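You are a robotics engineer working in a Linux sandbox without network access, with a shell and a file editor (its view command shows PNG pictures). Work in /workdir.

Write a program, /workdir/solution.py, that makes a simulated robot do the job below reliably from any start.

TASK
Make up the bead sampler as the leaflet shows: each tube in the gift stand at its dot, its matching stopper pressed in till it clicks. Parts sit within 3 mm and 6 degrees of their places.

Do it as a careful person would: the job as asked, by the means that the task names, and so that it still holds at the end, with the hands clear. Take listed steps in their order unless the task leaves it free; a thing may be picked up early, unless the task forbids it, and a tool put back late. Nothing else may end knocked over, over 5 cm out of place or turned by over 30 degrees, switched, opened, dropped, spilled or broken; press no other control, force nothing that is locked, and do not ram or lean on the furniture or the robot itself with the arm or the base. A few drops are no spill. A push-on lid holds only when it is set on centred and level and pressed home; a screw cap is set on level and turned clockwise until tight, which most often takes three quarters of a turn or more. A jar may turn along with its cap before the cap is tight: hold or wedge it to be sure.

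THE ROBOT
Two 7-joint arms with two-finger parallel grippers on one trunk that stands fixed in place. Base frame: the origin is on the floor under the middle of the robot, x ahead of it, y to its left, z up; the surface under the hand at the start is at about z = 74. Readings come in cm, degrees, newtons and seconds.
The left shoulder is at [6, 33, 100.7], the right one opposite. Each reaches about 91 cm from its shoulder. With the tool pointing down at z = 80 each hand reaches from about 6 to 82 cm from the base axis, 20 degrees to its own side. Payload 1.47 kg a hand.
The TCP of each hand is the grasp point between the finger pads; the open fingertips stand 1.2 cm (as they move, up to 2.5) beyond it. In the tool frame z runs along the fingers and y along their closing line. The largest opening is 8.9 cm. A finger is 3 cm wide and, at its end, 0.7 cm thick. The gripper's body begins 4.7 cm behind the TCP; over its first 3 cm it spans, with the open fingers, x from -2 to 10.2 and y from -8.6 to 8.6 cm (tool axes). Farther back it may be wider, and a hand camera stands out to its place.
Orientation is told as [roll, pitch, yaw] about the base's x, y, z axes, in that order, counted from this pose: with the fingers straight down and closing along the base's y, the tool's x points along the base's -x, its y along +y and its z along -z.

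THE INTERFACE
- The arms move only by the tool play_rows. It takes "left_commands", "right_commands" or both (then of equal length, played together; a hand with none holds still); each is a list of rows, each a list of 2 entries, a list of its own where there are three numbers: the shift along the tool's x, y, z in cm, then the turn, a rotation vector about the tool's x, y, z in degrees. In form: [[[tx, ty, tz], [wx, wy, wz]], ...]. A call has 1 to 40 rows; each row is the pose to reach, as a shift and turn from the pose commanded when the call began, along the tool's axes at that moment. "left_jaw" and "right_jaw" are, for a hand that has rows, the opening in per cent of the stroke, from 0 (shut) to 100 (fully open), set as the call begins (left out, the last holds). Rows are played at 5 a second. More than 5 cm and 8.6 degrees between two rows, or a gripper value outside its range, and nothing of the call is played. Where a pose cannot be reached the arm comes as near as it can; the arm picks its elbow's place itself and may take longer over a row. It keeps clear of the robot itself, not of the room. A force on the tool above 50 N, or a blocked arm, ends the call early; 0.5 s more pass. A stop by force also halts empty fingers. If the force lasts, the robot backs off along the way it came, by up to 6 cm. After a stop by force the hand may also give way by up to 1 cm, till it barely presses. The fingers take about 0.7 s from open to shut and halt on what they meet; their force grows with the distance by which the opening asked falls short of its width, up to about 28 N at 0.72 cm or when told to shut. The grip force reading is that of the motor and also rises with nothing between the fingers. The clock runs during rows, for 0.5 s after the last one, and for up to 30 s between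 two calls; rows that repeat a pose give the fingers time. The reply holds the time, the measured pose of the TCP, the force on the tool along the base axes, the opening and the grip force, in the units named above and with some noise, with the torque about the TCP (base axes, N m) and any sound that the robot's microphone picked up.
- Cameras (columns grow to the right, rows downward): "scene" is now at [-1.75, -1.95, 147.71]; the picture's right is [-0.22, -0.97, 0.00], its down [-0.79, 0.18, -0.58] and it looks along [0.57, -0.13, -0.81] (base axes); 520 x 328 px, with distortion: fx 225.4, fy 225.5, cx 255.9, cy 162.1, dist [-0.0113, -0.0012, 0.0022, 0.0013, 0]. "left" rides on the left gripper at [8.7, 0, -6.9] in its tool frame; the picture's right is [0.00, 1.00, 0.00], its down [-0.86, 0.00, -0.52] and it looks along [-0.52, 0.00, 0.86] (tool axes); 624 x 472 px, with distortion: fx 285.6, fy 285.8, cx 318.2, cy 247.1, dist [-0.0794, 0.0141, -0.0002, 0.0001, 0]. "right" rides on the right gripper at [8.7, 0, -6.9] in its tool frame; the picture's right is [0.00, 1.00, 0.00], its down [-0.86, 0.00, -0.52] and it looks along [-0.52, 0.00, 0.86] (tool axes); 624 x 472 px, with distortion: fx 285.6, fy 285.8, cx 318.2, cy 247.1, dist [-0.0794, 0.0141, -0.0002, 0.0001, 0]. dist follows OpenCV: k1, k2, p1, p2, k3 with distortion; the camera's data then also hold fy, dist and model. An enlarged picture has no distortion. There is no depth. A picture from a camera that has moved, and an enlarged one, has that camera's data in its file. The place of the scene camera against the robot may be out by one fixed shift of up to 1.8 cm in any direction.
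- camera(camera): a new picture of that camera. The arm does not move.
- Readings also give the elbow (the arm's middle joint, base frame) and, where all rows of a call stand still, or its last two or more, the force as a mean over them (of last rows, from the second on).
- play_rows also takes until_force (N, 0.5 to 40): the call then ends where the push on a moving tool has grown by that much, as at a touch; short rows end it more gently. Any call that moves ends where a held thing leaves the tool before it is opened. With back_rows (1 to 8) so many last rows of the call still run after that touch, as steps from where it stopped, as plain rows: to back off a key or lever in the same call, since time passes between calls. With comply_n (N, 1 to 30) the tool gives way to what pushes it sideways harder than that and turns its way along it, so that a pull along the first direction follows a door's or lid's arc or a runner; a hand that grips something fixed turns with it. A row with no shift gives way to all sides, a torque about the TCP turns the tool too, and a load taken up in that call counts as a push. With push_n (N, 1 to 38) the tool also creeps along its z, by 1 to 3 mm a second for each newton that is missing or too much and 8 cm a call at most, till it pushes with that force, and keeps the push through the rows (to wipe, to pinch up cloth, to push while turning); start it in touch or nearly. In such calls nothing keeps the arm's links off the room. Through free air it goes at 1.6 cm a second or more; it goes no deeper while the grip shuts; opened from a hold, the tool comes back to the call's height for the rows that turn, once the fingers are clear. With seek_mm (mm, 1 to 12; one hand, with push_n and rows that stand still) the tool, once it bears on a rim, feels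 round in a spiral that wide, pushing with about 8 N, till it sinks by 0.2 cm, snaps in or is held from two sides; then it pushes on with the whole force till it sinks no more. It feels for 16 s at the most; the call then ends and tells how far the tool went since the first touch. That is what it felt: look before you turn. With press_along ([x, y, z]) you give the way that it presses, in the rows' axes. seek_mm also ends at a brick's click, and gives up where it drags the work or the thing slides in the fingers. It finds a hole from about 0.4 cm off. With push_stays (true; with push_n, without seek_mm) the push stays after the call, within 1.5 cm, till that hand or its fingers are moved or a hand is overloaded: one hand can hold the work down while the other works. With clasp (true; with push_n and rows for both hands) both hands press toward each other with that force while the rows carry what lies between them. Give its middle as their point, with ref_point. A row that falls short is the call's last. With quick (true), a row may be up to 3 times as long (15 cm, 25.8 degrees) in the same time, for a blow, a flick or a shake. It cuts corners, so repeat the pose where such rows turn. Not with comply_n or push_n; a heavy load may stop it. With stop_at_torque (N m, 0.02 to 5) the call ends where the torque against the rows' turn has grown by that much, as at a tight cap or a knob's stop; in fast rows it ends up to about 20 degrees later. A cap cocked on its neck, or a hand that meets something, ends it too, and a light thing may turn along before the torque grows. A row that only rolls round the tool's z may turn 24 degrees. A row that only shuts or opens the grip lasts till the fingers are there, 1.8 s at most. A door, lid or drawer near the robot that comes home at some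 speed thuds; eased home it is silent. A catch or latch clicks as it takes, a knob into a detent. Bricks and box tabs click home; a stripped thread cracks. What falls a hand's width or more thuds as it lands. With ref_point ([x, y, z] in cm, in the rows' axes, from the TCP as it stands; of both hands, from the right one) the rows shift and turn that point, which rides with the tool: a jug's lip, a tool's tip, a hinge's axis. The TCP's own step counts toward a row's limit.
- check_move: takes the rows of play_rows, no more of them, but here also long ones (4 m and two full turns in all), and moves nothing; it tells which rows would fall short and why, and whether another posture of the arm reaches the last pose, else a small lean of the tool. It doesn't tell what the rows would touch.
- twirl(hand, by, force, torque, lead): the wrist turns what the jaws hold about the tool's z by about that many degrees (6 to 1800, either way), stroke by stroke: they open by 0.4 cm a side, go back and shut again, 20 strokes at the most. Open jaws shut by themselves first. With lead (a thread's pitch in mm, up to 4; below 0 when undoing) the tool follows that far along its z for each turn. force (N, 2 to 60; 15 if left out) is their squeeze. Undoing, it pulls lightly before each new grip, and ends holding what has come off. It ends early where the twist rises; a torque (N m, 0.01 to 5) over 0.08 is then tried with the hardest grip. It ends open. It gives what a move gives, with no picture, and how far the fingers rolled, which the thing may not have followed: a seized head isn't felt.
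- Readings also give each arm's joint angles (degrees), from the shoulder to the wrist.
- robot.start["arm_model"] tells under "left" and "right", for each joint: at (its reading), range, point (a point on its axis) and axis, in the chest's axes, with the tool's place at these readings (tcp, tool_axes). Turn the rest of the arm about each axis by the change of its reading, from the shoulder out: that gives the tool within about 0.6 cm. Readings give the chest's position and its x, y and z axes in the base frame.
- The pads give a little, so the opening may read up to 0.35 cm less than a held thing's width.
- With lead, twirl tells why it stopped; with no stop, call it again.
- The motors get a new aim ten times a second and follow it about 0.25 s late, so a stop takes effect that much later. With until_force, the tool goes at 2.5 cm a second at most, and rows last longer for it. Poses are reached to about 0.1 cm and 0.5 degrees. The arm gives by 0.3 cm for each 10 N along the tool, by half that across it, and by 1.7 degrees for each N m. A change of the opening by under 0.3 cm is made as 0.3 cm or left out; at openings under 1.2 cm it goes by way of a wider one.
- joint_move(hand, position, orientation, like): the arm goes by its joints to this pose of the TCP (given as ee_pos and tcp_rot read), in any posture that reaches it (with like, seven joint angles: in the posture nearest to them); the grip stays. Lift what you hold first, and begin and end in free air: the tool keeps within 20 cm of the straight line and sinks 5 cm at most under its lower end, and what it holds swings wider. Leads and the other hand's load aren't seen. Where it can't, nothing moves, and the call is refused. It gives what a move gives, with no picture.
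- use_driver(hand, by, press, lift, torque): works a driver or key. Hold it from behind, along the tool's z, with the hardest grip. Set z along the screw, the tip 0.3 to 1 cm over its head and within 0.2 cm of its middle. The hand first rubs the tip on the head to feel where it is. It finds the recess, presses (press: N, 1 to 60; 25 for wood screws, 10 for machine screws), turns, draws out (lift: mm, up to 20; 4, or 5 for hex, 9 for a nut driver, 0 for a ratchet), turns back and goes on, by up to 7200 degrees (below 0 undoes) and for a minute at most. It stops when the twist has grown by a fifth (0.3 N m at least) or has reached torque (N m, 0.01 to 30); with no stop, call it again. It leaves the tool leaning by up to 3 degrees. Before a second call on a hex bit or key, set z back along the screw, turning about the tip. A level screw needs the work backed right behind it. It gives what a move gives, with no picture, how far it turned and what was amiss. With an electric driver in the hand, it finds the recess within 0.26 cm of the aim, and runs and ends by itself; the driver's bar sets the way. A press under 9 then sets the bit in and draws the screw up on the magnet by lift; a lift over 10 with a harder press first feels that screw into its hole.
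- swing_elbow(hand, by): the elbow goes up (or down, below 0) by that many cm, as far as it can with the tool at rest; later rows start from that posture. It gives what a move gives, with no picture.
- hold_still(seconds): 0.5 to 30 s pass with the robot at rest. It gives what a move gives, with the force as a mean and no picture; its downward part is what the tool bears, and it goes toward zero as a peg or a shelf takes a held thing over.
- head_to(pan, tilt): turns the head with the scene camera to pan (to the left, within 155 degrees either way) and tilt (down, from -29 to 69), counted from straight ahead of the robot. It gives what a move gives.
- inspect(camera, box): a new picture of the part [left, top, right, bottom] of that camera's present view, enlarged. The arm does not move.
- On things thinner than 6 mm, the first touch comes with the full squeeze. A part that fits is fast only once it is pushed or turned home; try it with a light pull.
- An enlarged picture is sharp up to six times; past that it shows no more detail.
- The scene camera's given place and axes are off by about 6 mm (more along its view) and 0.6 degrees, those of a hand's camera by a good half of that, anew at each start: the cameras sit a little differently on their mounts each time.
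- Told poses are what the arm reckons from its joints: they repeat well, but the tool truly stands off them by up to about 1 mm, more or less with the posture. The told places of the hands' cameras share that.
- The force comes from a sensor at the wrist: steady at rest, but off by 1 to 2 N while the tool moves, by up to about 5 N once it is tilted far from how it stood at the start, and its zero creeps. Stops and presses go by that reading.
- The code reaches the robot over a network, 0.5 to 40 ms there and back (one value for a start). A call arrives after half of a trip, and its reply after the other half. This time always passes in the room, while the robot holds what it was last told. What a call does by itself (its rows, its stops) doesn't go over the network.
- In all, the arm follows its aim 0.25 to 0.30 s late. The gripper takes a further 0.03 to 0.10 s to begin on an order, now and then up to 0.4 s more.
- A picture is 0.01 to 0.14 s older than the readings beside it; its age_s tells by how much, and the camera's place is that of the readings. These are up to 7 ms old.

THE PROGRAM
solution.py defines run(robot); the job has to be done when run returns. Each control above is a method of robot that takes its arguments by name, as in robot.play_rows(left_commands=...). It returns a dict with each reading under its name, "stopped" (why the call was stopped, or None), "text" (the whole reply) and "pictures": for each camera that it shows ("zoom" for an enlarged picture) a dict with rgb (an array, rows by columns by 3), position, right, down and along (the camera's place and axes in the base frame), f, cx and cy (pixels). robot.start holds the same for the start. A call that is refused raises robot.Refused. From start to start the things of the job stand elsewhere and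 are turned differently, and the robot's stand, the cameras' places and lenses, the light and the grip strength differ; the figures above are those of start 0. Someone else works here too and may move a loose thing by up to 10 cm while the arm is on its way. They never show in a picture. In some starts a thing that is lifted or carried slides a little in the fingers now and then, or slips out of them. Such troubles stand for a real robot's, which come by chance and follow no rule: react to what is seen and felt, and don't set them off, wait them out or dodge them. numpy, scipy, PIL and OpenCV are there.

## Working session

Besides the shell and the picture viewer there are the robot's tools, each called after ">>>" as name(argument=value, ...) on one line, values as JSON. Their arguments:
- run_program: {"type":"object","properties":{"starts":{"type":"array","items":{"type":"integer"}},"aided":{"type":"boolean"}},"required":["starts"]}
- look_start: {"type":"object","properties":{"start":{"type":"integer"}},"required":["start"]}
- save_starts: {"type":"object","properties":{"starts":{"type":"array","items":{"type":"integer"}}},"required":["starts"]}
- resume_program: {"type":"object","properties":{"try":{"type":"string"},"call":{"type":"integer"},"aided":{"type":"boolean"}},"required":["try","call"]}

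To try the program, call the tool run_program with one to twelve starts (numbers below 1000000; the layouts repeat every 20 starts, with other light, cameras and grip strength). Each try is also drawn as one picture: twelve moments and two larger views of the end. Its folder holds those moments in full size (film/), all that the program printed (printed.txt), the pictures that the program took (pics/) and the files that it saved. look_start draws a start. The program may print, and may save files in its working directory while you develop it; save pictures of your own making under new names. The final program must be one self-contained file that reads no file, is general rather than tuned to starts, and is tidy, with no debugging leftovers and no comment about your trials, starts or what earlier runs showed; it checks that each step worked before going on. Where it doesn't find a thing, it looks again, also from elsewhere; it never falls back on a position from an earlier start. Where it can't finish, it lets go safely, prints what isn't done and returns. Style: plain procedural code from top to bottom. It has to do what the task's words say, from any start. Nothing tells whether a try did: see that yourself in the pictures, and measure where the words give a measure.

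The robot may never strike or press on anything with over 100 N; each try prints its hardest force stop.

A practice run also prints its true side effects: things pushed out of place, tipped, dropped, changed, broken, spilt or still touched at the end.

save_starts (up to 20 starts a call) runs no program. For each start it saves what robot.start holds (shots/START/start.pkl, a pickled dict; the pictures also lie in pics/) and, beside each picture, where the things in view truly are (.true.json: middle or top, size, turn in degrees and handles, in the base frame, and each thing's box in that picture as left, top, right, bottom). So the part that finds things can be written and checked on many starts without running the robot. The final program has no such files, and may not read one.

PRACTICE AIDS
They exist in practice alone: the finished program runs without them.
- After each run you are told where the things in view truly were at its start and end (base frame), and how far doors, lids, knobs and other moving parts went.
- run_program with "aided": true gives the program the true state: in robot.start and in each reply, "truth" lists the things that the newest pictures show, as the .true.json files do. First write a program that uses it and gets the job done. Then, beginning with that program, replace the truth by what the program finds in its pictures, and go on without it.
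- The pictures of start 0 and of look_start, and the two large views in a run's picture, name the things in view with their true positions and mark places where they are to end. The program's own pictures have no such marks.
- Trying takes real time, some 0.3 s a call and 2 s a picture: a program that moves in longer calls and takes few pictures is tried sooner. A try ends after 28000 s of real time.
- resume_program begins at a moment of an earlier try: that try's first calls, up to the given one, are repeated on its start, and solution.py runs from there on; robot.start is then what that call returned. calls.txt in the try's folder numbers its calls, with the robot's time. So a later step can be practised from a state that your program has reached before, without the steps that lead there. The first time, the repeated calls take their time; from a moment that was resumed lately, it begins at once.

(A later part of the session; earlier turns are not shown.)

```bash
cd /workdir; cat src/e_work.py
```

```text
# ---------------------------------------------------------------- finding things

def viewpoint(hand, target, height, heading, aside=0.0):
    """A clear pose, at about that heading, from which the hand's camera sees the target."""
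    points, rows = hand_points(STROKE), prisms(None)
    inward = np.r_[unit((shoulder(hand) - target)[:2]), 0.3]
    for back in range(0, 40, 2):
        for lean in (0.0, 10.0, 20.0, 30.0):
            for turned in sorted(headings(hand), key=lambda option: abs(option - heading))[:9]:
                position = np.r_[target[:2], height] + back * inward + turn("z", turned) @ (-2.0, aside, 0.0)
                effort = strain(hand, (position, turned, lean))
                if effort is not None and effort < 0.8 and clearance((position, turned, lean), points, rows) > 1.0:
                    return position, turned, lean
    raise Trouble(f"the {hand} hand has no place to look from")


def look_over(hand, looks):
    """Wide views from high over the hand's half of the table."""
    views = []
    for ahead, aside, heading in looks:
        target = placed(state["board"], (ahead, SIDE[hand] * aside, 0))
        travel(hand, viewpoint(hand, target, 101.0, SIDE[hand] * heading), gap=STROKE)
        views.append(look(hand))
    return views


def find_workplace():
    """Finds the board and the leaflet with the head's camera."""
    for pan, tilt in ((None, None), (0, 55), (-20, 55), (20, 55), (0, 45)):
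        if pan is not None:
            call("head_to", pan=pan, tilt=tilt)
        view = look("scene")
        board, clearness = find_board([view], (55.0, 0.0, 0.0), (9.0, 9.0, 6.0))
        if clearness > 0.25:
            state["board"] = state["stand"] = board
            state["leaflet"], _ = find_leaflet(view, board)
            return
    raise Trouble("the board is not to be seen")


def survey(hand):
    """Looks over the hand's half of the board and round the stand, and checks its camera on the way."""
    views = look_over(hand, SURVEY)
    take_white(views, state["board"])
    find_stand(views)
    position = np.r_[state["stand"][:2], 94.0]
    for _ in range(25):
        effort = strain(hand, (position, SIDE[hand] * 90.0, 0.0))
        if effort is None or effort > 0.5:
            position[:2] += unit((shoulder(hand) - position)[:2])
    for heading in (170.0, 90.0, 10.0):
        travel(hand, (position, SIDE[hand] * heading, 0.0))
        views.append(look(hand))
    calibrate(hand, views[-3:])
    for view in views:
        view["position"], view["axes"] = mount_corrected(*view["told"], state["mount"][hand])
    return views


def find_everything():
    """Finds the board, the stand and the parts; it looks again where that fails."""
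    for last in (False, False, True):
        try:
            for hand in SIDE:
                attempt(park, hand)
            find_workplace()
            views = survey("left") + survey("right")
            break
        except Trouble as trouble:
            if last:
                raise
            print(f"Looking again: {trouble}.")
    state["board"], _ = find_board(views, state["board"], (1.5, 1.5, 1.0))
    for kind in ("stopper", "tube"):
        for colour in COLOURS:
            note(kind, colour, search_views(views, kind, colour))


def note(kind, colour, part):
    """Keeps where a part is, or that this is not known."""
    state["parts"].pop((kind, colour), None)
    if part:
        state["parts"][kind, colour] = part


def at_seat(kind, colour):
    part = {"kind": kind, "colour": colour, "axis": UP}
    return {**part, "centre": seat_of(part)}


def look_at_stand():
    """Finds the stand anew, and the parts in it with it; gives the views."""
    hand, views = state["busy"] or "right", []
    for looks in (((-4, 0, 15), (-4, 7, 45)), ((-8, -10, 20), (-8, 16, 30)), ((2, 0, 15), (-14, 0, 15))):
        for ahead, aside, heading in looks:
            target = state["stand"] + (ahead, SIDE[hand] * aside, 0)
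            travel(hand, viewpoint(hand, target, 99.0, SIDE[hand] * heading), hang=hang_of(state["held"]))
            views.append(look(hand))
        try:
            find_stand(views[-4:])
            break
        except Trouble as trouble:
            print(f"Looking again: {trouble}.")
    for key in state["done"]:
        note(*key, at_seat(*key))
    return views


def close_viewpoints(hand, part):
    """Two poses side by side from which little of the part is hidden; steep ones where it lies in a corner."""
    options = []
    for ahead, aside in ((0.0, 6.0), (6.0, 4.5)):
        for heading in SIDE[hand] * np.array([60.0, 15.0, 105.0, 150.0, 195.0, 240.0]):
            target = part["centre"] + ahead * direction(heading, 0.0)
            poses = [viewpoint(hand, target, 91.0, heading, side * aside) for side in (1, -1)]
            hidden = sum(hidden_share(eye_at(hand, pose), part) for pose in poses)
            if hidden < 0.2:
                return poses
            options.append((hidden + 0.03 * len(options), poses))
    return min(options, key=lambda option: option[0])[1]


def closest_fit(views, part):
    """The part as these close views show it: as expected if that fits well, else in any posture."""
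    seen = either_way(views, refit(views, part, 0.4, 0.3, 8.0))
    if likelihood(seen) < (0.75 if is_at_seat(seen) else 1.0):
        seen = max(seen, identify(views, part, 0.8, 1.1), key=likelihood)
    if part["kind"] == "stopper" and 0.2 < likelihood(seen) < 0.8:
        seen = turned_every_way(views, seen)
    return refit(views, seen, 0.08, 0.08, 3.0)


def look_into(part):
    """Takes two close views of a part's last known place, and two more if it seems to be next to that.

    Gives the best fit, which may be a poor one."""
    for _ in range(2):
        hand, centre, views = nearer_hand(part["centre"]), part["centre"], []
        for pose in close_viewpoints(hand, part):
            travel(hand, pose, gap=STROKE)
            views.append(look_closely(hand, centre, HALF[part["kind"]] + 2.2))
        part = closest_fit(views, part)
        if merit(part) < 0.35 or np.linalg.norm(part["centre"] - centre) < 1.5:
            break
    return part


def if_sure(part):
    return part if part and merit(part) > 0.6 and part["tint"] > 0.2 else None


def is_at_seat(part):
    return np.linalg.norm(part["centre"] - seat_of(part)) < 0.7 and part["axis"][2] > 0.95


def wide_views(around):
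    """Ever wider searches: round that point, round the stand, over the board, and over the table."""
    if around is not None:
        hand, views = nearer_hand(around), []
        for aside, heading in ((7.0, 30.0), (-7.0, 30.0), (0.0, 120.0), (0.0, 210.0)):
            travel(hand, viewpoint(hand, around, 100.0, SIDE[hand] * heading, aside), gap=STROKE)
            views.append(look(hand))
        yield views
    yield look_at_stand()
    for looks in (SURVEY, WIDER_SURVEY):
        for hand in sorted(SIDE, key=lambda hand: hand != state["busy"]):
            yield look_over(hand, looks)


def hunt(kind, colour, around, ruled_out):
    """Searches for a part and checks each sighting from close by; gives a sure one, else a fair one, else None."""
    fair = []
    for views in wide_views(around):
        for _ in range(3):
            guess = search_views(views, kind, colour, ruled_out)
            if not guess:
                break
            part = attempt(look_into, guess)
            if if_sure(part):
                return part
            if part and merit(part) > 0.4 and part["tint"] > 0.35:
                fair.append(part)
            ruled_out = [*ruled_out, guess["centre"]]
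    return max(fair, key=merit, default=None)


def locate(kind, colour, setbacks):
    """The part as two close views show it.

    It is searched for if it is not where it was, or if what was taken for it has brought three setbacks there."""
    last = state["parts"].get((kind, colour))
    doubted = [place for place in setbacks if sum(distance_across(place, [other]) < 1.5 for other in setbacks) >= 3]
    in_doubt = last and doubted and distance_across(last["centre"], doubted) < 1.5
    part = last and not in_doubt and if_sure(attempt(look_into, last))
    if not part:
        note(kind, colour, None)
        part = hunt(kind, colour, last and last["centre"], doubted) or in_doubt and if_sure(attempt(look_into, last))
    note(kind, colour, part)
    return part


# ---------------------------------------------------------------- handling the parts

def holds(hand):
    return read(hand, "finger_gap") > 1.0


def in_hand(hand):
    """The held part where it is expected to be now."""
    position, axes = tool_frame(hand)
    hold = state["held"]["hold"]
    return {**state["held"], "centre": position + axes @ (hold[0], 0.0, hold[1]), "axis": axes @ held_axis(hold[2])}


def reach_for(hand, grasp, span):
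    move(hand, raised(grasp, 5.0), gap=open_gap(span))
    if lower(hand, grasp, 3.0, 0.5) and read(hand, "ee_pos")[2] > grasp[0][2] + 0.3:
        raise Trouble("the hand touched something on its way down")


def pick_up(hand, part, grasp):
    """Takes the part; from above and between the fingers it checks that it is still there, unless it is hidden."""
    width = WIDTH[part["kind"]]
    travel(hand, raised(grasp, 6.0), gap=open_gap(width) + 1.0)
    view = look_closely(hand, ends_of(part), 2.4)
    seen = refit([view], part, 0.2, 0.02, 1.0) if hidden_share(view["position"], part) < 0.4 else part
    shift = seen["centre"] - part["centre"]
    if merit(seen) < 0.5 * min(1.0, merit(part)) or np.linalg.norm(shift) > 0.6:
        raise Trouble("it is no longer where it was")
    reach_for(hand, (grasp[0] + shift, *grasp[1:]), width)
    hold = held_as(tool_pose(hand), seen["centre"], seen["axis"])
    view = look_closely(hand, ends_of(seen), 2.0)
    if hidden_share(view["position"], seen) < 0.4:
        near = fit_hold(view, part, hold)
        if near["outline"] < 0.5 and near["tint"] < 0.1 or distance_across(grip_point(near), [grip_point(seen)]) > 0.6:
            raise Trouble("it is not between the fingers")
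    if not -0.6 < set_fingers(hand, 0.0) - width < 0.4:
        set_fingers(hand, open_gap(width))
        raise Trouble("the fingers missed it")
    state["held"] = {**part, "hold": hold}


def pick_up_anyhow(hand, part, grasp):
    """Takes the part by an odd grasp, in which it may turn."""
    span = span_of(part, grasp[1])
    travel(hand, raised(grasp, 6.0), gap=open_gap(span))
    reach_for(hand, grasp, span)
    set_fingers(hand, 0.0)
    if not holds(hand):
        raise Trouble("the fingers missed it")
    state["held"] = {**part, "hold": held_as(grasp, part["centre"], UP)}


def check_hold(hand, view):
    """Notes where the view shows the held part in the hand, and gives it as seen."""
    seen = fit_hold(view, state["held"], state["held"]["hold"])
    if not holds(hand) or seen["outline"] < 0.5:
        raise Trouble("it is not in the fingers as it was")
    state["held"]["hold"] = held_as(tool_pose(hand), seen["centre"], seen["axis"])
    return seen


def pose_to_aim_from(hand, placing, opening):
    """A pose over the placing from which the camera sees the opening past the held part."""
    part, hold = state["held"], state["held"]["hold"]
    centre = opening.copy()
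    centre[2] = MOUTH_Z + HALF[part["kind"]] + (1.6 if part["kind"] == "tube" else 3.1)
    for turned, tip in ((0, 0), (0, -10), (0, -20), (0, 15), (20, 0), (-20, 0), (40, 0), (-40, 0)):
        position, heading, lean = pose_for(hold, centre, placing[1] + turned, tip)
        axes, towards_camera = tool_axes(heading, lean), -direction(heading, 0.0)
        eye = eye_at(hand, (position, heading, lean))
        rims = centre + np.outer((-1, 1), HALF[part["kind"]] * axes @ held_axis(hold[2]))
        rims += WIDTH[part["kind"]] / 2 * towards_camera
        shadows = eye + (rims - eye) * (opening[2] - eye[2]) / (rims[:, 2:] - eye[2])
        shift = max(0.0, 1.6 + ((shadows - opening) @ towards_camera).max())
        pose = position - shift * towards_camera, heading, lean
        if strain(hand, pose) is not None:
            return pose
    raise Trouble("the hand cannot reach a place to aim from")


def see_opening(view, part, stand_is_fresh):
    """Where the part's centre has to go, as the view shows its hole or its tube; or None."""
    seat = seat_of(part)
    if part["kind"] == "stopper":
        tube = refit([view], at_seat("tube", part["colour"]), 0.25, 0.01)
        found = tube["centre"] if tube["outline"] > 0.45 and (stand_is_fresh or tube["tint"] > 0.08) else None
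    else:
        tints = [sample(colour_map(view, "stopper", colour), project(view, dot_of(colour) + 0.3 * circle(8)[0])).mean()
                 for colour in COLOURS]
        found = fit_hole(view, np.r_[seat[:2], STAND_Z]) if stand_is_fresh or max(tints) > 0.3 else None
    if found is None or distance_across(found, [seat]) > 0.9:
        return None
    return np.r_[found[:2], seat[2]]


def take_aim(hand, placing):
    """The pose that seats the held part, from one picture that shows both the part and its opening."""
    part = state["held"]
    for stand_is_fresh in (False, True):
        if stand_is_fresh:
            look_at_stand()
            options = placings(hand, part, part["hold"], seat_of(part))
            placing = next((pose for _, pose in options[:6] if can_follow(hand, [raised(pose, 9.0), pose])), placing)
        opening = np.r_[seat_of(part)[:2], STAND_Z if part["kind"] == "tube" else MOUTH_Z]
        travel(hand, pose_to_aim_from(hand, placing, opening), hang=hang_of(part))
        view = look_closely(hand, ends_of(in_hand(hand)) + list(opening + 2.5 * circle(4)[0]), 1.6)
        check_hold(hand, view)
        seat = see_opening(view, part, stand_is_fresh)
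        if seat is not None:
            return pose_for(part["hold"], seat, placing[1])
    state["done"].discard(("tube", part["colour"]))
    raise Trouble("its opening is not to be seen")


def feed_in(hand, placing):
    """Lowers the held part into its opening; where it lands on the rim, the hand aims again."""
    depth = STAND_Z - HOLE_FLOOR_Z if state["held"]["kind"] == "tube" else 0.9
    for length, azimuth in NUDGES:
        placing = take_aim(hand, placing)
        goal = placing[0] + length * direction(azimuth, 0.0), placing[1], placing[2]
        move(hand, raised(goal, read(hand, "ee_pos")[2] - goal[0][2]), raised(goal, depth + 1.0))
        move(hand, raised(goal, depth + 0.4))
        unloaded = read(hand, "wrist_force")
        touched = lower(hand, raised(goal, -0.45), 3.0)
        if not holds(hand):
            raise Trouble("it slipped out")
        if touched and read(hand, "ee_pos")[2] - goal[0][2] < 0.6 * depth:
            return unloaded
        move(hand, raised(tool_pose(hand), depth + 1.5))
    raise Trouble("it does not go into its opening")


def press(hand, force, unloaded):
    """Presses straight down and tells whether the stopper clicked.

    The arm springs sideways as the load comes off, so that is done in steps that keep the hand over the tube."""
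    start, axes = tool_frame(hand)
    reply = play(hand, STILL * 8, push_n=float(np.clip(force + unloaded[2], 5, 38)), comply_n=1,
                 press_along=(axes.T @ -UP).tolist())
    for _ in range(9):
        load = read(hand, "wrist_force") - unloaded
        if load[2] < 2.5:
            break
        shift = (start - read(hand, "ee_pos") + 0.04 * load).clip(-0.5, 0.5)
        shift[2] = min(load[2], max(4.0, load[2] / 2.5)) / 16
        play(hand, [[(axes.T @ shift).tolist(), [0, 0, 0]]] * 2)
    return "snap" in reply["text"]


def let_go(hand):
    """Opens the fingers a little and lifts them off the part."""
    part, state["held"] = in_hand(hand), None
    note(part["kind"], part["colour"], part)
    set_fingers(hand, read(hand, "finger_gap") + 0.95)
    move(hand, raised(tool_pose(hand), 6.0))


def seat_part(hand, placing):
    """Puts the held part into its seat and looks whether it sits there."""
    key = state["held"]["kind"], state["held"]["colour"]
    unloaded = feed_in(hand, placing)
    clicked = key[0] == "stopper" and press(hand, 23.0, unloaded)
    let_go(hand)
    if clicked:
        state["clicked"].add(key)
    part = at_seat(*key)
    note(*key, part)
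    seen = refit([look_closely(hand, ends_of(part), 2.4)], part, 0.2, 0.05)
    if seen["outline"] < 0.5 or not is_at_seat(seen):
        raise Trouble("it is not seen in its seat")
    if clicked or key[0] == "tube":
        state["done"].add(key)


def press_with_fingertips(part):
    """Presses a stopper that sits loose in its tube with the shut fingers."""
    key, top = (part["kind"], part["colour"]), part["centre"] + HALF["stopper"] * UP
    points, rows = hand_points(0.0), prisms(key)
    options = []
    for hand in SIDE:
        for lean in (0.0, 10.0, 20.0, 30.0):
            for heading in headings(hand):
                pose = top - tool_axes(heading, lean) @ (-1.2 * (lean > 0), 0.0, 2.45), heading, lean
                cost = pose_cost(hand, pose, points, rows)
                if cost is not None:
                    options.append((cost + lean / 8 + (hand != state["busy"]) + abs(abs(heading) - 90) / 300, hand, pose, pose))
    plan = first_that_works(options, None)
    if not plan:
        raise Trouble("no hand has a clear way to press it")
    hand, pose, _ = plan
    travel(hand, raised(pose, 4.0), gap=0.0)
    move(hand, raised(pose, 1.0))
    unloaded = read(hand, "wrist_force")
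    clicked = lower(hand, raised(pose, -0.8), 3.0) and press(hand, 31.0, unloaded)
    move(hand, raised(tool_pose(hand), 5.0))
    if not clicked:
        raise Trouble("it did not click")
    state["clicked"].add(key)


def set_down(hand, placing, by_sight=True):
    """Lowers the held part till it touches, and lets go of it; by feel alone if it is not seen as expected."""
    part = state["held"]
    tip = part["hold"][2] - placing[2]
    centre = placing[0] + tool_axes(*placing[1:]) @ (part["hold"][0], 0.0, part["hold"][1])
    travel(hand, raised(placing, 4.0), hang=hang_of(part))
    if by_sight and attempt(check_hold, hand, look_closely(hand, ends_of(in_hand(hand)), 2.0)):
        placing = pose_for(part["hold"], centre, placing[1], tip)
        move(hand, raised(placing, 1.2))
    lower(hand, raised(placing, -1.5), 2.5)
    let_go(hand)


def put_aside(hand, part):
    """Sets the held part down on a free spot: upright, else lying, else as it hangs."""
    hang = hang_of(part)
    for tips in ((0.0,), (90.0, -90.0, 180.0), None):
        if tips:
            placings_there = [pose for _, pose in set_downs(hand, part, part["hold"], tips)]
        else:
            placings_there = [(spot + (hang - 1.0) * UP, SIDE[hand] * 90.0, 0.0) for spot in free_places(hand)]
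        for placing in placings_there:
            if can_follow(hand, route(hand, tool_pose(hand), placing, hang)):
                set_down(hand, placing, by_sight=bool(tips))
                return
    raise Trouble("there is no place to set it down")


def recover():
    """After trouble: notes a part that was lost, takes the hand clear, and sets down a part that it holds."""
    hand, part = state["busy"], state["held"]
    if hand is None:
        return
    if part and not holds(hand):
        lost, state["held"] = in_hand(hand), None
        if distance_across(lost["centre"], [seat_of(part)]) < 2.0:
            lost = at_seat(part["kind"], part["colour"])
        else:
            lost["centre"][2] = floor_under(lost["centre"]) + HALF[part["kind"]]
        note(part["kind"], part["colour"], lost)
    attempt(lift, hand, CLEAR_Z + max(3.0, hang_of(state["held"])))
    park(hand)
    if state["held"]:
        put_aside(hand, part)


def advance(part, poses, patient):
    """Takes the part to its seat, or else a step towards that; poses gets the grasp and the placing."""
    planner, hand, *poses[:] = best_plan(part, patient)
    if planner is plan_to_shift:
        pick_up_anyhow(hand, part, poses[0])
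    else:
        pick_up(hand, part, poses[0])
    if planner is plan_to_seat:
        seat_part(hand, poses[1])
    else:
        set_down(hand, poses[1], by_sight=planner is plan_to_turn)
        state["failed"].append(poses[1])


def missing(kind):
    return [colour for colour in state["order"] if (kind, colour) not in state["done"]]


def check_work():
    """Looks at the stand; a tube or stopper that is not seen in its seat counts as not done."""
    views = look_at_stand()
    for colour in COLOURS:
        key = "tube" if colour in missing("stopper") else "stopper", colour
        if key in state["done"]:
            part = at_seat(*key)
            seen = refit(showing(views, part) or views, part, 0.2, 0.1)
            if merit(seen) < 0.4 or not is_at_seat(seen):
                print(f"The {colour} {key[0]} needs a closer look.")
                state["done"].discard(key)


def work_on(kind, colour):
    """Brings one part to its seat, by as many steps and attempts as that takes."""
    key, setbacks = (kind, colour), []
    for step in range(10):
        part, poses = None, []
        try:
            if state["held"]:
                recover()
            if step in (3, 6):
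                check_work()
            if kind == "stopper" and colour in missing("tube"):
                work_on("tube", colour)
                if colour in missing("tube"):
                    return
            part = locate(kind, colour, setbacks)
            if not part:
                print(f"The {colour} {kind} is not to be found.")
                return
            if is_at_seat(part):
                if kind == "stopper" and key not in state["clicked"]:
                    press_with_fingertips(part)
                state["done"].add(key)
            else:
                state["clicked"].discard(key)
                advance(part, poses, step < 6)
            if key in state["done"]:
                return
        except Trouble as trouble:
            print(f"The {colour} {kind}: {trouble}.")
            setbacks += [part["centre"]] if part and not state["held"] else []
            state["failed"] += poses if state["held"] and holds(state["busy"]) else poses[:1]
            attempt(recover)


def run(robot):
    state.update(robot=robot, reading=robot.start, busy=None, held=None, order=COLOURS, parts={},
                 done=set(), clicked=set(), failed=[], blocked=[],
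                 white={}, lens={}, mount={name: np.zeros(6) for name in ("scene", *SIDE)})
    for hand in SIDE:
        position, axes = tool_frame(hand)
        picture = robot.start["pictures"][hand]
        state["lens"][hand] = (axes.T @ (picture["position"] - position),
                               np.array([picture[name] for name in ("right", "down", "along")]) @ axes)
    try:
        find_everything()
        for kind, way in (("tube", -1), ("stopper", 1)):
            for rounds_left in (2, 1, 0):
                for colour in missing(kind)[::way]:
                    work_on(kind, colour)
                if rounds_left:
                    attempt(check_work)
                if not missing(kind):
                    break
    except Trouble as trouble:
        print(f"Giving up: {trouble}.")
    if state["held"]:
        attempt(recover)
    if state["busy"]:
        attempt(park, state["busy"])
    undone = [f"{colour} {kind}" for kind in HALF for colour in missing(kind)]
    print("Not done: " + ", ".join(undone) + "." if undone else "The bead sampler is made up.")
```

>>> run_program(starts=[301,304,306,309,312,318], aided=true)

```text
start 301: the program ran to its end; ended at 478 s after 326 calls; force stops 0; side effects: none; picture: runs/041_start301/film.png
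truly, at the start (base frame, cm): red bead tube middle [61.5, 21.5, 79.2], turned -90.0 degrees; orange bead tube middle [47.1, 26.8, 78.9], turned 61.0 degrees; yellow bead tube middle [50.9, 13.3, 78.9], turned 42.0 degrees; green bead tube middle [61.5, 16.0, 79.2], turned -90.0 degrees; blue bead tube middle [61.5, 27.0, 79.2], turned -90.0 degrees; red stopper middle [51.0, -27.3, 76.2], turned -46.0 degrees; orange stopper middle [63.7, -20.8, 76.2], turned 59.0 degrees; yellow stopper middle [57.0, -25.0, 76.2], turned -90.0 degrees; green stopper middle [61.4, -27.3, 76.2], turned -54.0 degrees; blue stopper middle [43.1, -15.4, 76.2], turned 112.0 degrees; walnut gift stand middle [57.5, -2.0, 77.0], turned -90.0 degrees; cream project board middle [55.0, -2.0, 75.8], turned -90.0 degrees
truly, at the end (base frame, cm): red bead tube middle [57.9, 6.4, 79.7], turned -89.0 degrees; orange bead tube middle [57.9, 2.1, 79.7], turned 61.0 degrees; yellow bead tube middle [57.9, -2.0, 79.7], turned 41.0 degrees; green bead tube middle [57.9, -6.2, 79.7], turned -90.0 degrees; blue bead tube middle [57.9, -10.5, 79.7], turned -90.0 degrees; red stopper middle [57.9, 6.4, 83.7], turned -46.0 degrees; orange stopper middle [57.9, 2.1, 83.7], turned 60.0 degrees; yellow stopper middle [57.9, -2.0, 83.7], turned -119.0 degrees; green stopper middle [57.9, -6.2, 83.7], turned -66.0 degrees; blue stopper middle [57.9, -10.5, 83.7], turned 112.0 degrees

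start 304: the program ran to its end; ended at 478 s after 313 calls; force stops 0; side effects: none; picture: runs/041_start304/film.png
truly, at the start (base frame, cm): red bead tube middle [61.5, 16.5, 79.2], turned -90.0 degrees; orange bead tube middle [47.4, 17.5, 78.9], turned 162.0 degrees; yellow bead tube middle [45.0, 12.7, 78.9], turned 53.0 degrees; green bead tube middle [58.9, 8.1, 78.9], turned -17.0 degrees; blue bead tube middle [64.3, 26.5, 78.9], turned 93.0 degrees; red stopper middle [46.9, -35.2, 76.2], turned -76.0 degrees; orange stopper middle [60.7, -26.3, 76.2], turned 85.0 degrees; yellow stopper middle [57.0, -30.0, 76.2], turned -90.0 degrees; green stopper middle [59.3, -39.2, 76.2], turned -32.0 degrees; blue stopper middle [47.9, -22.9, 76.2], turned -70.0 degrees; walnut gift stand middle [57.5, -7.0, 77.0], turned -90.0 degrees; cream project board middle [55.0, -7.0, 75.8], turned -90.0 degrees
truly, at the end (base frame, cm): red bead tube middle [58.0, 1.4, 79.7], turned -91.0 degrees; orange bead tube middle [58.0, -2.8, 79.7], turned 164.0 degrees; yellow bead tube middle [57.9, -7.0, 79.7], turned 53.0 degrees; green bead tube middle [57.9, -11.3, 79.7], turned -16.0 degrees; blue bead tube middle [58.0, -15.4, 79.7], turned 138.0 degrees; red stopper middle [58.0, 1.4, 83.7], turned -76.0 degrees; orange stopper middle [58.0, -2.8, 83.7], turned 84.0 degrees; yellow stopper middle [57.9, -7.0, 83.7], turned -90.0 degrees; green stopper middle [57.9, -11.3, 83.7], turned -30.0 degrees; blue stopper middle [58.0, -15.4, 83.7], turned -56.0 degrees

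start 306: the program ran to its end; ended at 485 s after 302 calls; force stops 0; side effects: none; picture: runs/041_start306/film.png
truly, at the start (base frame, cm): red bead tube middle [71.5, 16.5, 79.2], turned -90.0 degrees; orange bead tube middle [52.2, 15.9, 78.9], turned 124.0 degrees; yellow bead tube middle [56.4, 9.3, 78.9], turned 71.0 degrees; green bead tube middle [67.8, 9.6, 78.9], turned 28.0 degrees; blue bead tube middle [71.5, 22.0, 79.2], turned -90.0 degrees; red stopper middle [54.3, -33.9, 76.2], turned 142.0 degrees; orange stopper middle [67.8, -21.8, 76.2], turned -109.0 degrees; yellow stopper middle [67.0, -30.0, 76.2], turned -90.0 degrees; green stopper middle [69.5, -42.7, 75.0], turned -12.0 degrees; blue stopper middle [59.4, -17.8, 76.2], turned -102.0 degrees; walnut gift stand middle [67.5, -7.0, 77.0], turned -90.0 degrees; cream project board middle [65.0, -7.0, 75.8], turned -90.0 degrees
truly, at the end (base frame, cm): red bead tube middle [67.9, 1.4, 79.7], turned -121.0 degrees; orange bead tube middle [67.9, -2.8, 79.7], turned 138.0 degrees; yellow bead tube middle [67.9, -7.0, 79.7], turned 72.0 degrees; green bead tube middle [67.9, -11.2, 79.7], turned 73.0 degrees; blue bead tube middle [67.9, -15.4, 79.7], turned -90.0 degrees; red stopper middle [67.9, 1.4, 83.7], turned 126.0 degrees; orange stopper middle [67.9, -2.8, 83.7], turned -110.0 degrees; yellow stopper middle [67.9, -7.0, 83.7], turned -99.0 degrees; green stopper middle [67.9, -11.2, 83.7], turned -12.0 degrees; blue stopper middle [67.9, -15.4, 83.7], turned -98.0 degrees

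start 309: the program ran to its end; ended at 509 s after 334 calls; force stops 0; side effects: none; picture: runs/041_start309/film.png
truly, at the start (base frame, cm): red bead tube middle [51.5, 21.5, 79.2], turned -90.0 degrees; orange bead tube middle [39.4, 29.9, 78.9], turned -127.0 degrees; yellow bead tube middle [37.5, 19.3, 78.9], turned 26.0 degrees; green bead tube middle [51.5, 16.0, 79.2], turned -90.0 degrees; blue bead tube middle [51.6, 37.2, 75.1], turned -179.0 degrees; red stopper middle [45.0, -30.1, 76.2], turned -45.0 degrees; orange stopper middle [48.8, -19.6, 76.2], turned -180.0 degrees; yellow stopper middle [47.0, -25.0, 76.2], turned -90.0 degrees; green stopper middle [51.0, -26.9, 76.2], turned -5.0 degrees; blue stopper middle [42.4, -23.3, 76.2], turned 75.0 degrees; walnut gift stand middle [47.5, -2.0, 77.0], turned -90.0 degrees; cream project board middle [45.0, -2.0, 75.8], turned -90.0 degrees
truly, at the end (base frame, cm): red bead tube middle [47.9, 6.2, 79.7], turned -90.0 degrees; orange bead tube middle [47.8, 2.0, 79.7], turned -127.0 degrees; yellow bead tube middle [47.7, -2.2, 79.7], turned 25.0 degrees; green bead tube middle [47.6, -6.4, 79.7], turned -90.0 degrees; blue bead tube middle [47.5, -10.6, 79.7], turned 137.0 degrees; red stopper middle [47.9, 6.2, 83.7], turned -46.0 degrees; orange stopper middle [47.8, 2.0, 83.7], turned 180.0 degrees; yellow stopper middle [47.7, -2.2, 83.7], turned -135.0 degrees; green stopper middle [47.6, -6.4, 83.7], turned -6.0 degrees; blue stopper middle [47.5, -10.6, 83.7], turned 75.0 degrees

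start 312: the program ran to its end; ended at 466 s after 324 calls; force stops 0; side effects: none; picture: runs/041_start312/film.png
truly, at the start (base frame, cm): red bead tube middle [51.5, 16.5, 79.2], turned -90.0 degrees; orange bead tube middle [42.6, 24.9, 78.9], turned -111.0 degrees; yellow bead tube middle [33.2, 13.0, 78.9], turned -120.0 degrees; green bead tube middle [51.5, 11.0, 79.2], turned -90.0 degrees; blue bead tube middle [51.1, 26.1, 78.9], turned -87.0 degrees; red stopper middle [36.6, -35.3, 76.2], turned 123.0 degrees; orange stopper middle [51.0, -25.0, 76.2], turned -90.0 degrees; yellow stopper middle [47.0, -30.0, 76.2], turned -90.0 degrees; green stopper middle [54.1, -36.0, 76.2], turned -157.0 degrees; blue stopper middle [33.7, -27.8, 76.2], turned -54.0 degrees; walnut gift stand middle [47.5, -7.0, 77.0], turned -90.0 degrees; cream project board middle [45.0, -7.0, 75.8], turned -90.0 degrees; leaflet middle [74.6, -17.8, 87.3], turned -92.0 degrees
truly, at the end (base frame, cm): red bead tube middle [47.9, 1.4, 79.7], turned -90.0 degrees; orange bead tube middle [47.9, -2.9, 79.7], turned -110.0 degrees; yellow bead tube middle [47.9, -7.1, 79.7], turned -120.0 degrees; green bead tube middle [47.9, -11.2, 79.7], turned -89.0 degrees; blue bead tube middle [47.9, -15.4, 79.7], turned -57.0 degrees; red stopper middle [47.9, 1.4, 83.7], turned 102.0 degrees; orange stopper middle [47.9, -2.9, 83.7], turned -90.0 degrees; yellow stopper middle [47.9, -7.1, 83.7], turned -90.0 degrees; green stopper middle [47.9, -11.2, 83.7], turned -156.0 degrees; blue stopper middle [47.9, -15.4, 83.7], turned -45.0 degrees

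start 318: the program ran to its end; ended at 424 s after 296 calls; force stops 0; side effects: none; picture: runs/041_start318/film.png
truly, at the start (base frame, cm): red bead tube middle [56.5, 26.5, 79.2], turned -90.0 degrees; orange bead tube middle [40.6, 26.9, 78.9], turned 97.0 degrees; yellow bead tube middle [42.2, 19.3, 78.9], turned 143.0 degrees; green bead tube middle [56.5, 21.0, 79.2], turned -90.0 degrees; blue bead tube middle [56.5, 32.0, 79.2], turned -90.0 degrees; red stopper middle [41.2, -26.5, 76.2], turned -149.0 degrees; orange stopper middle [48.5, -19.1, 76.2], turned -116.0 degrees; yellow stopper middle [54.5, -20.9, 76.2], turned -106.0 degrees; green stopper middle [57.9, -25.3, 76.2], turned -74.0 degrees; blue stopper middle [36.4, -13.1, 76.2], turned -133.0 degrees; walnut gift stand middle [52.5, 3.0, 77.0], turned -90.0 degrees; cream project board middle [50.0, 3.0, 75.8], turned -90.0 degrees; leaflet middle [78.5, 15.5, 87.3], turned -90.0 degrees
truly, at the end (base frame, cm): red bead tube middle [52.9, 11.4, 79.7], turned -90.0 degrees; orange bead tube middle [53.0, 7.2, 79.7], turned 97.0 degrees; yellow bead tube middle [52.9, 3.0, 79.7], turned 142.0 degrees; green bead tube middle [52.9, -1.2, 79.7], turned -91.0 degrees; blue bead tube middle [53.0, -5.3, 79.7], turned -90.0 degrees; red stopper middle [52.9, 11.4, 83.7], turned -150.0 degrees; orange stopper middle [53.0, 7.2, 83.7], turned -116.0 degrees; yellow stopper middle [52.9, 3.0, 83.7], turned -106.0 degrees; green stopper middle [52.9, -1.2, 83.7], turned -74.0 degrees; blue stopper middle [53.0, -5.3, 83.7], turned -133.0 degrees
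```

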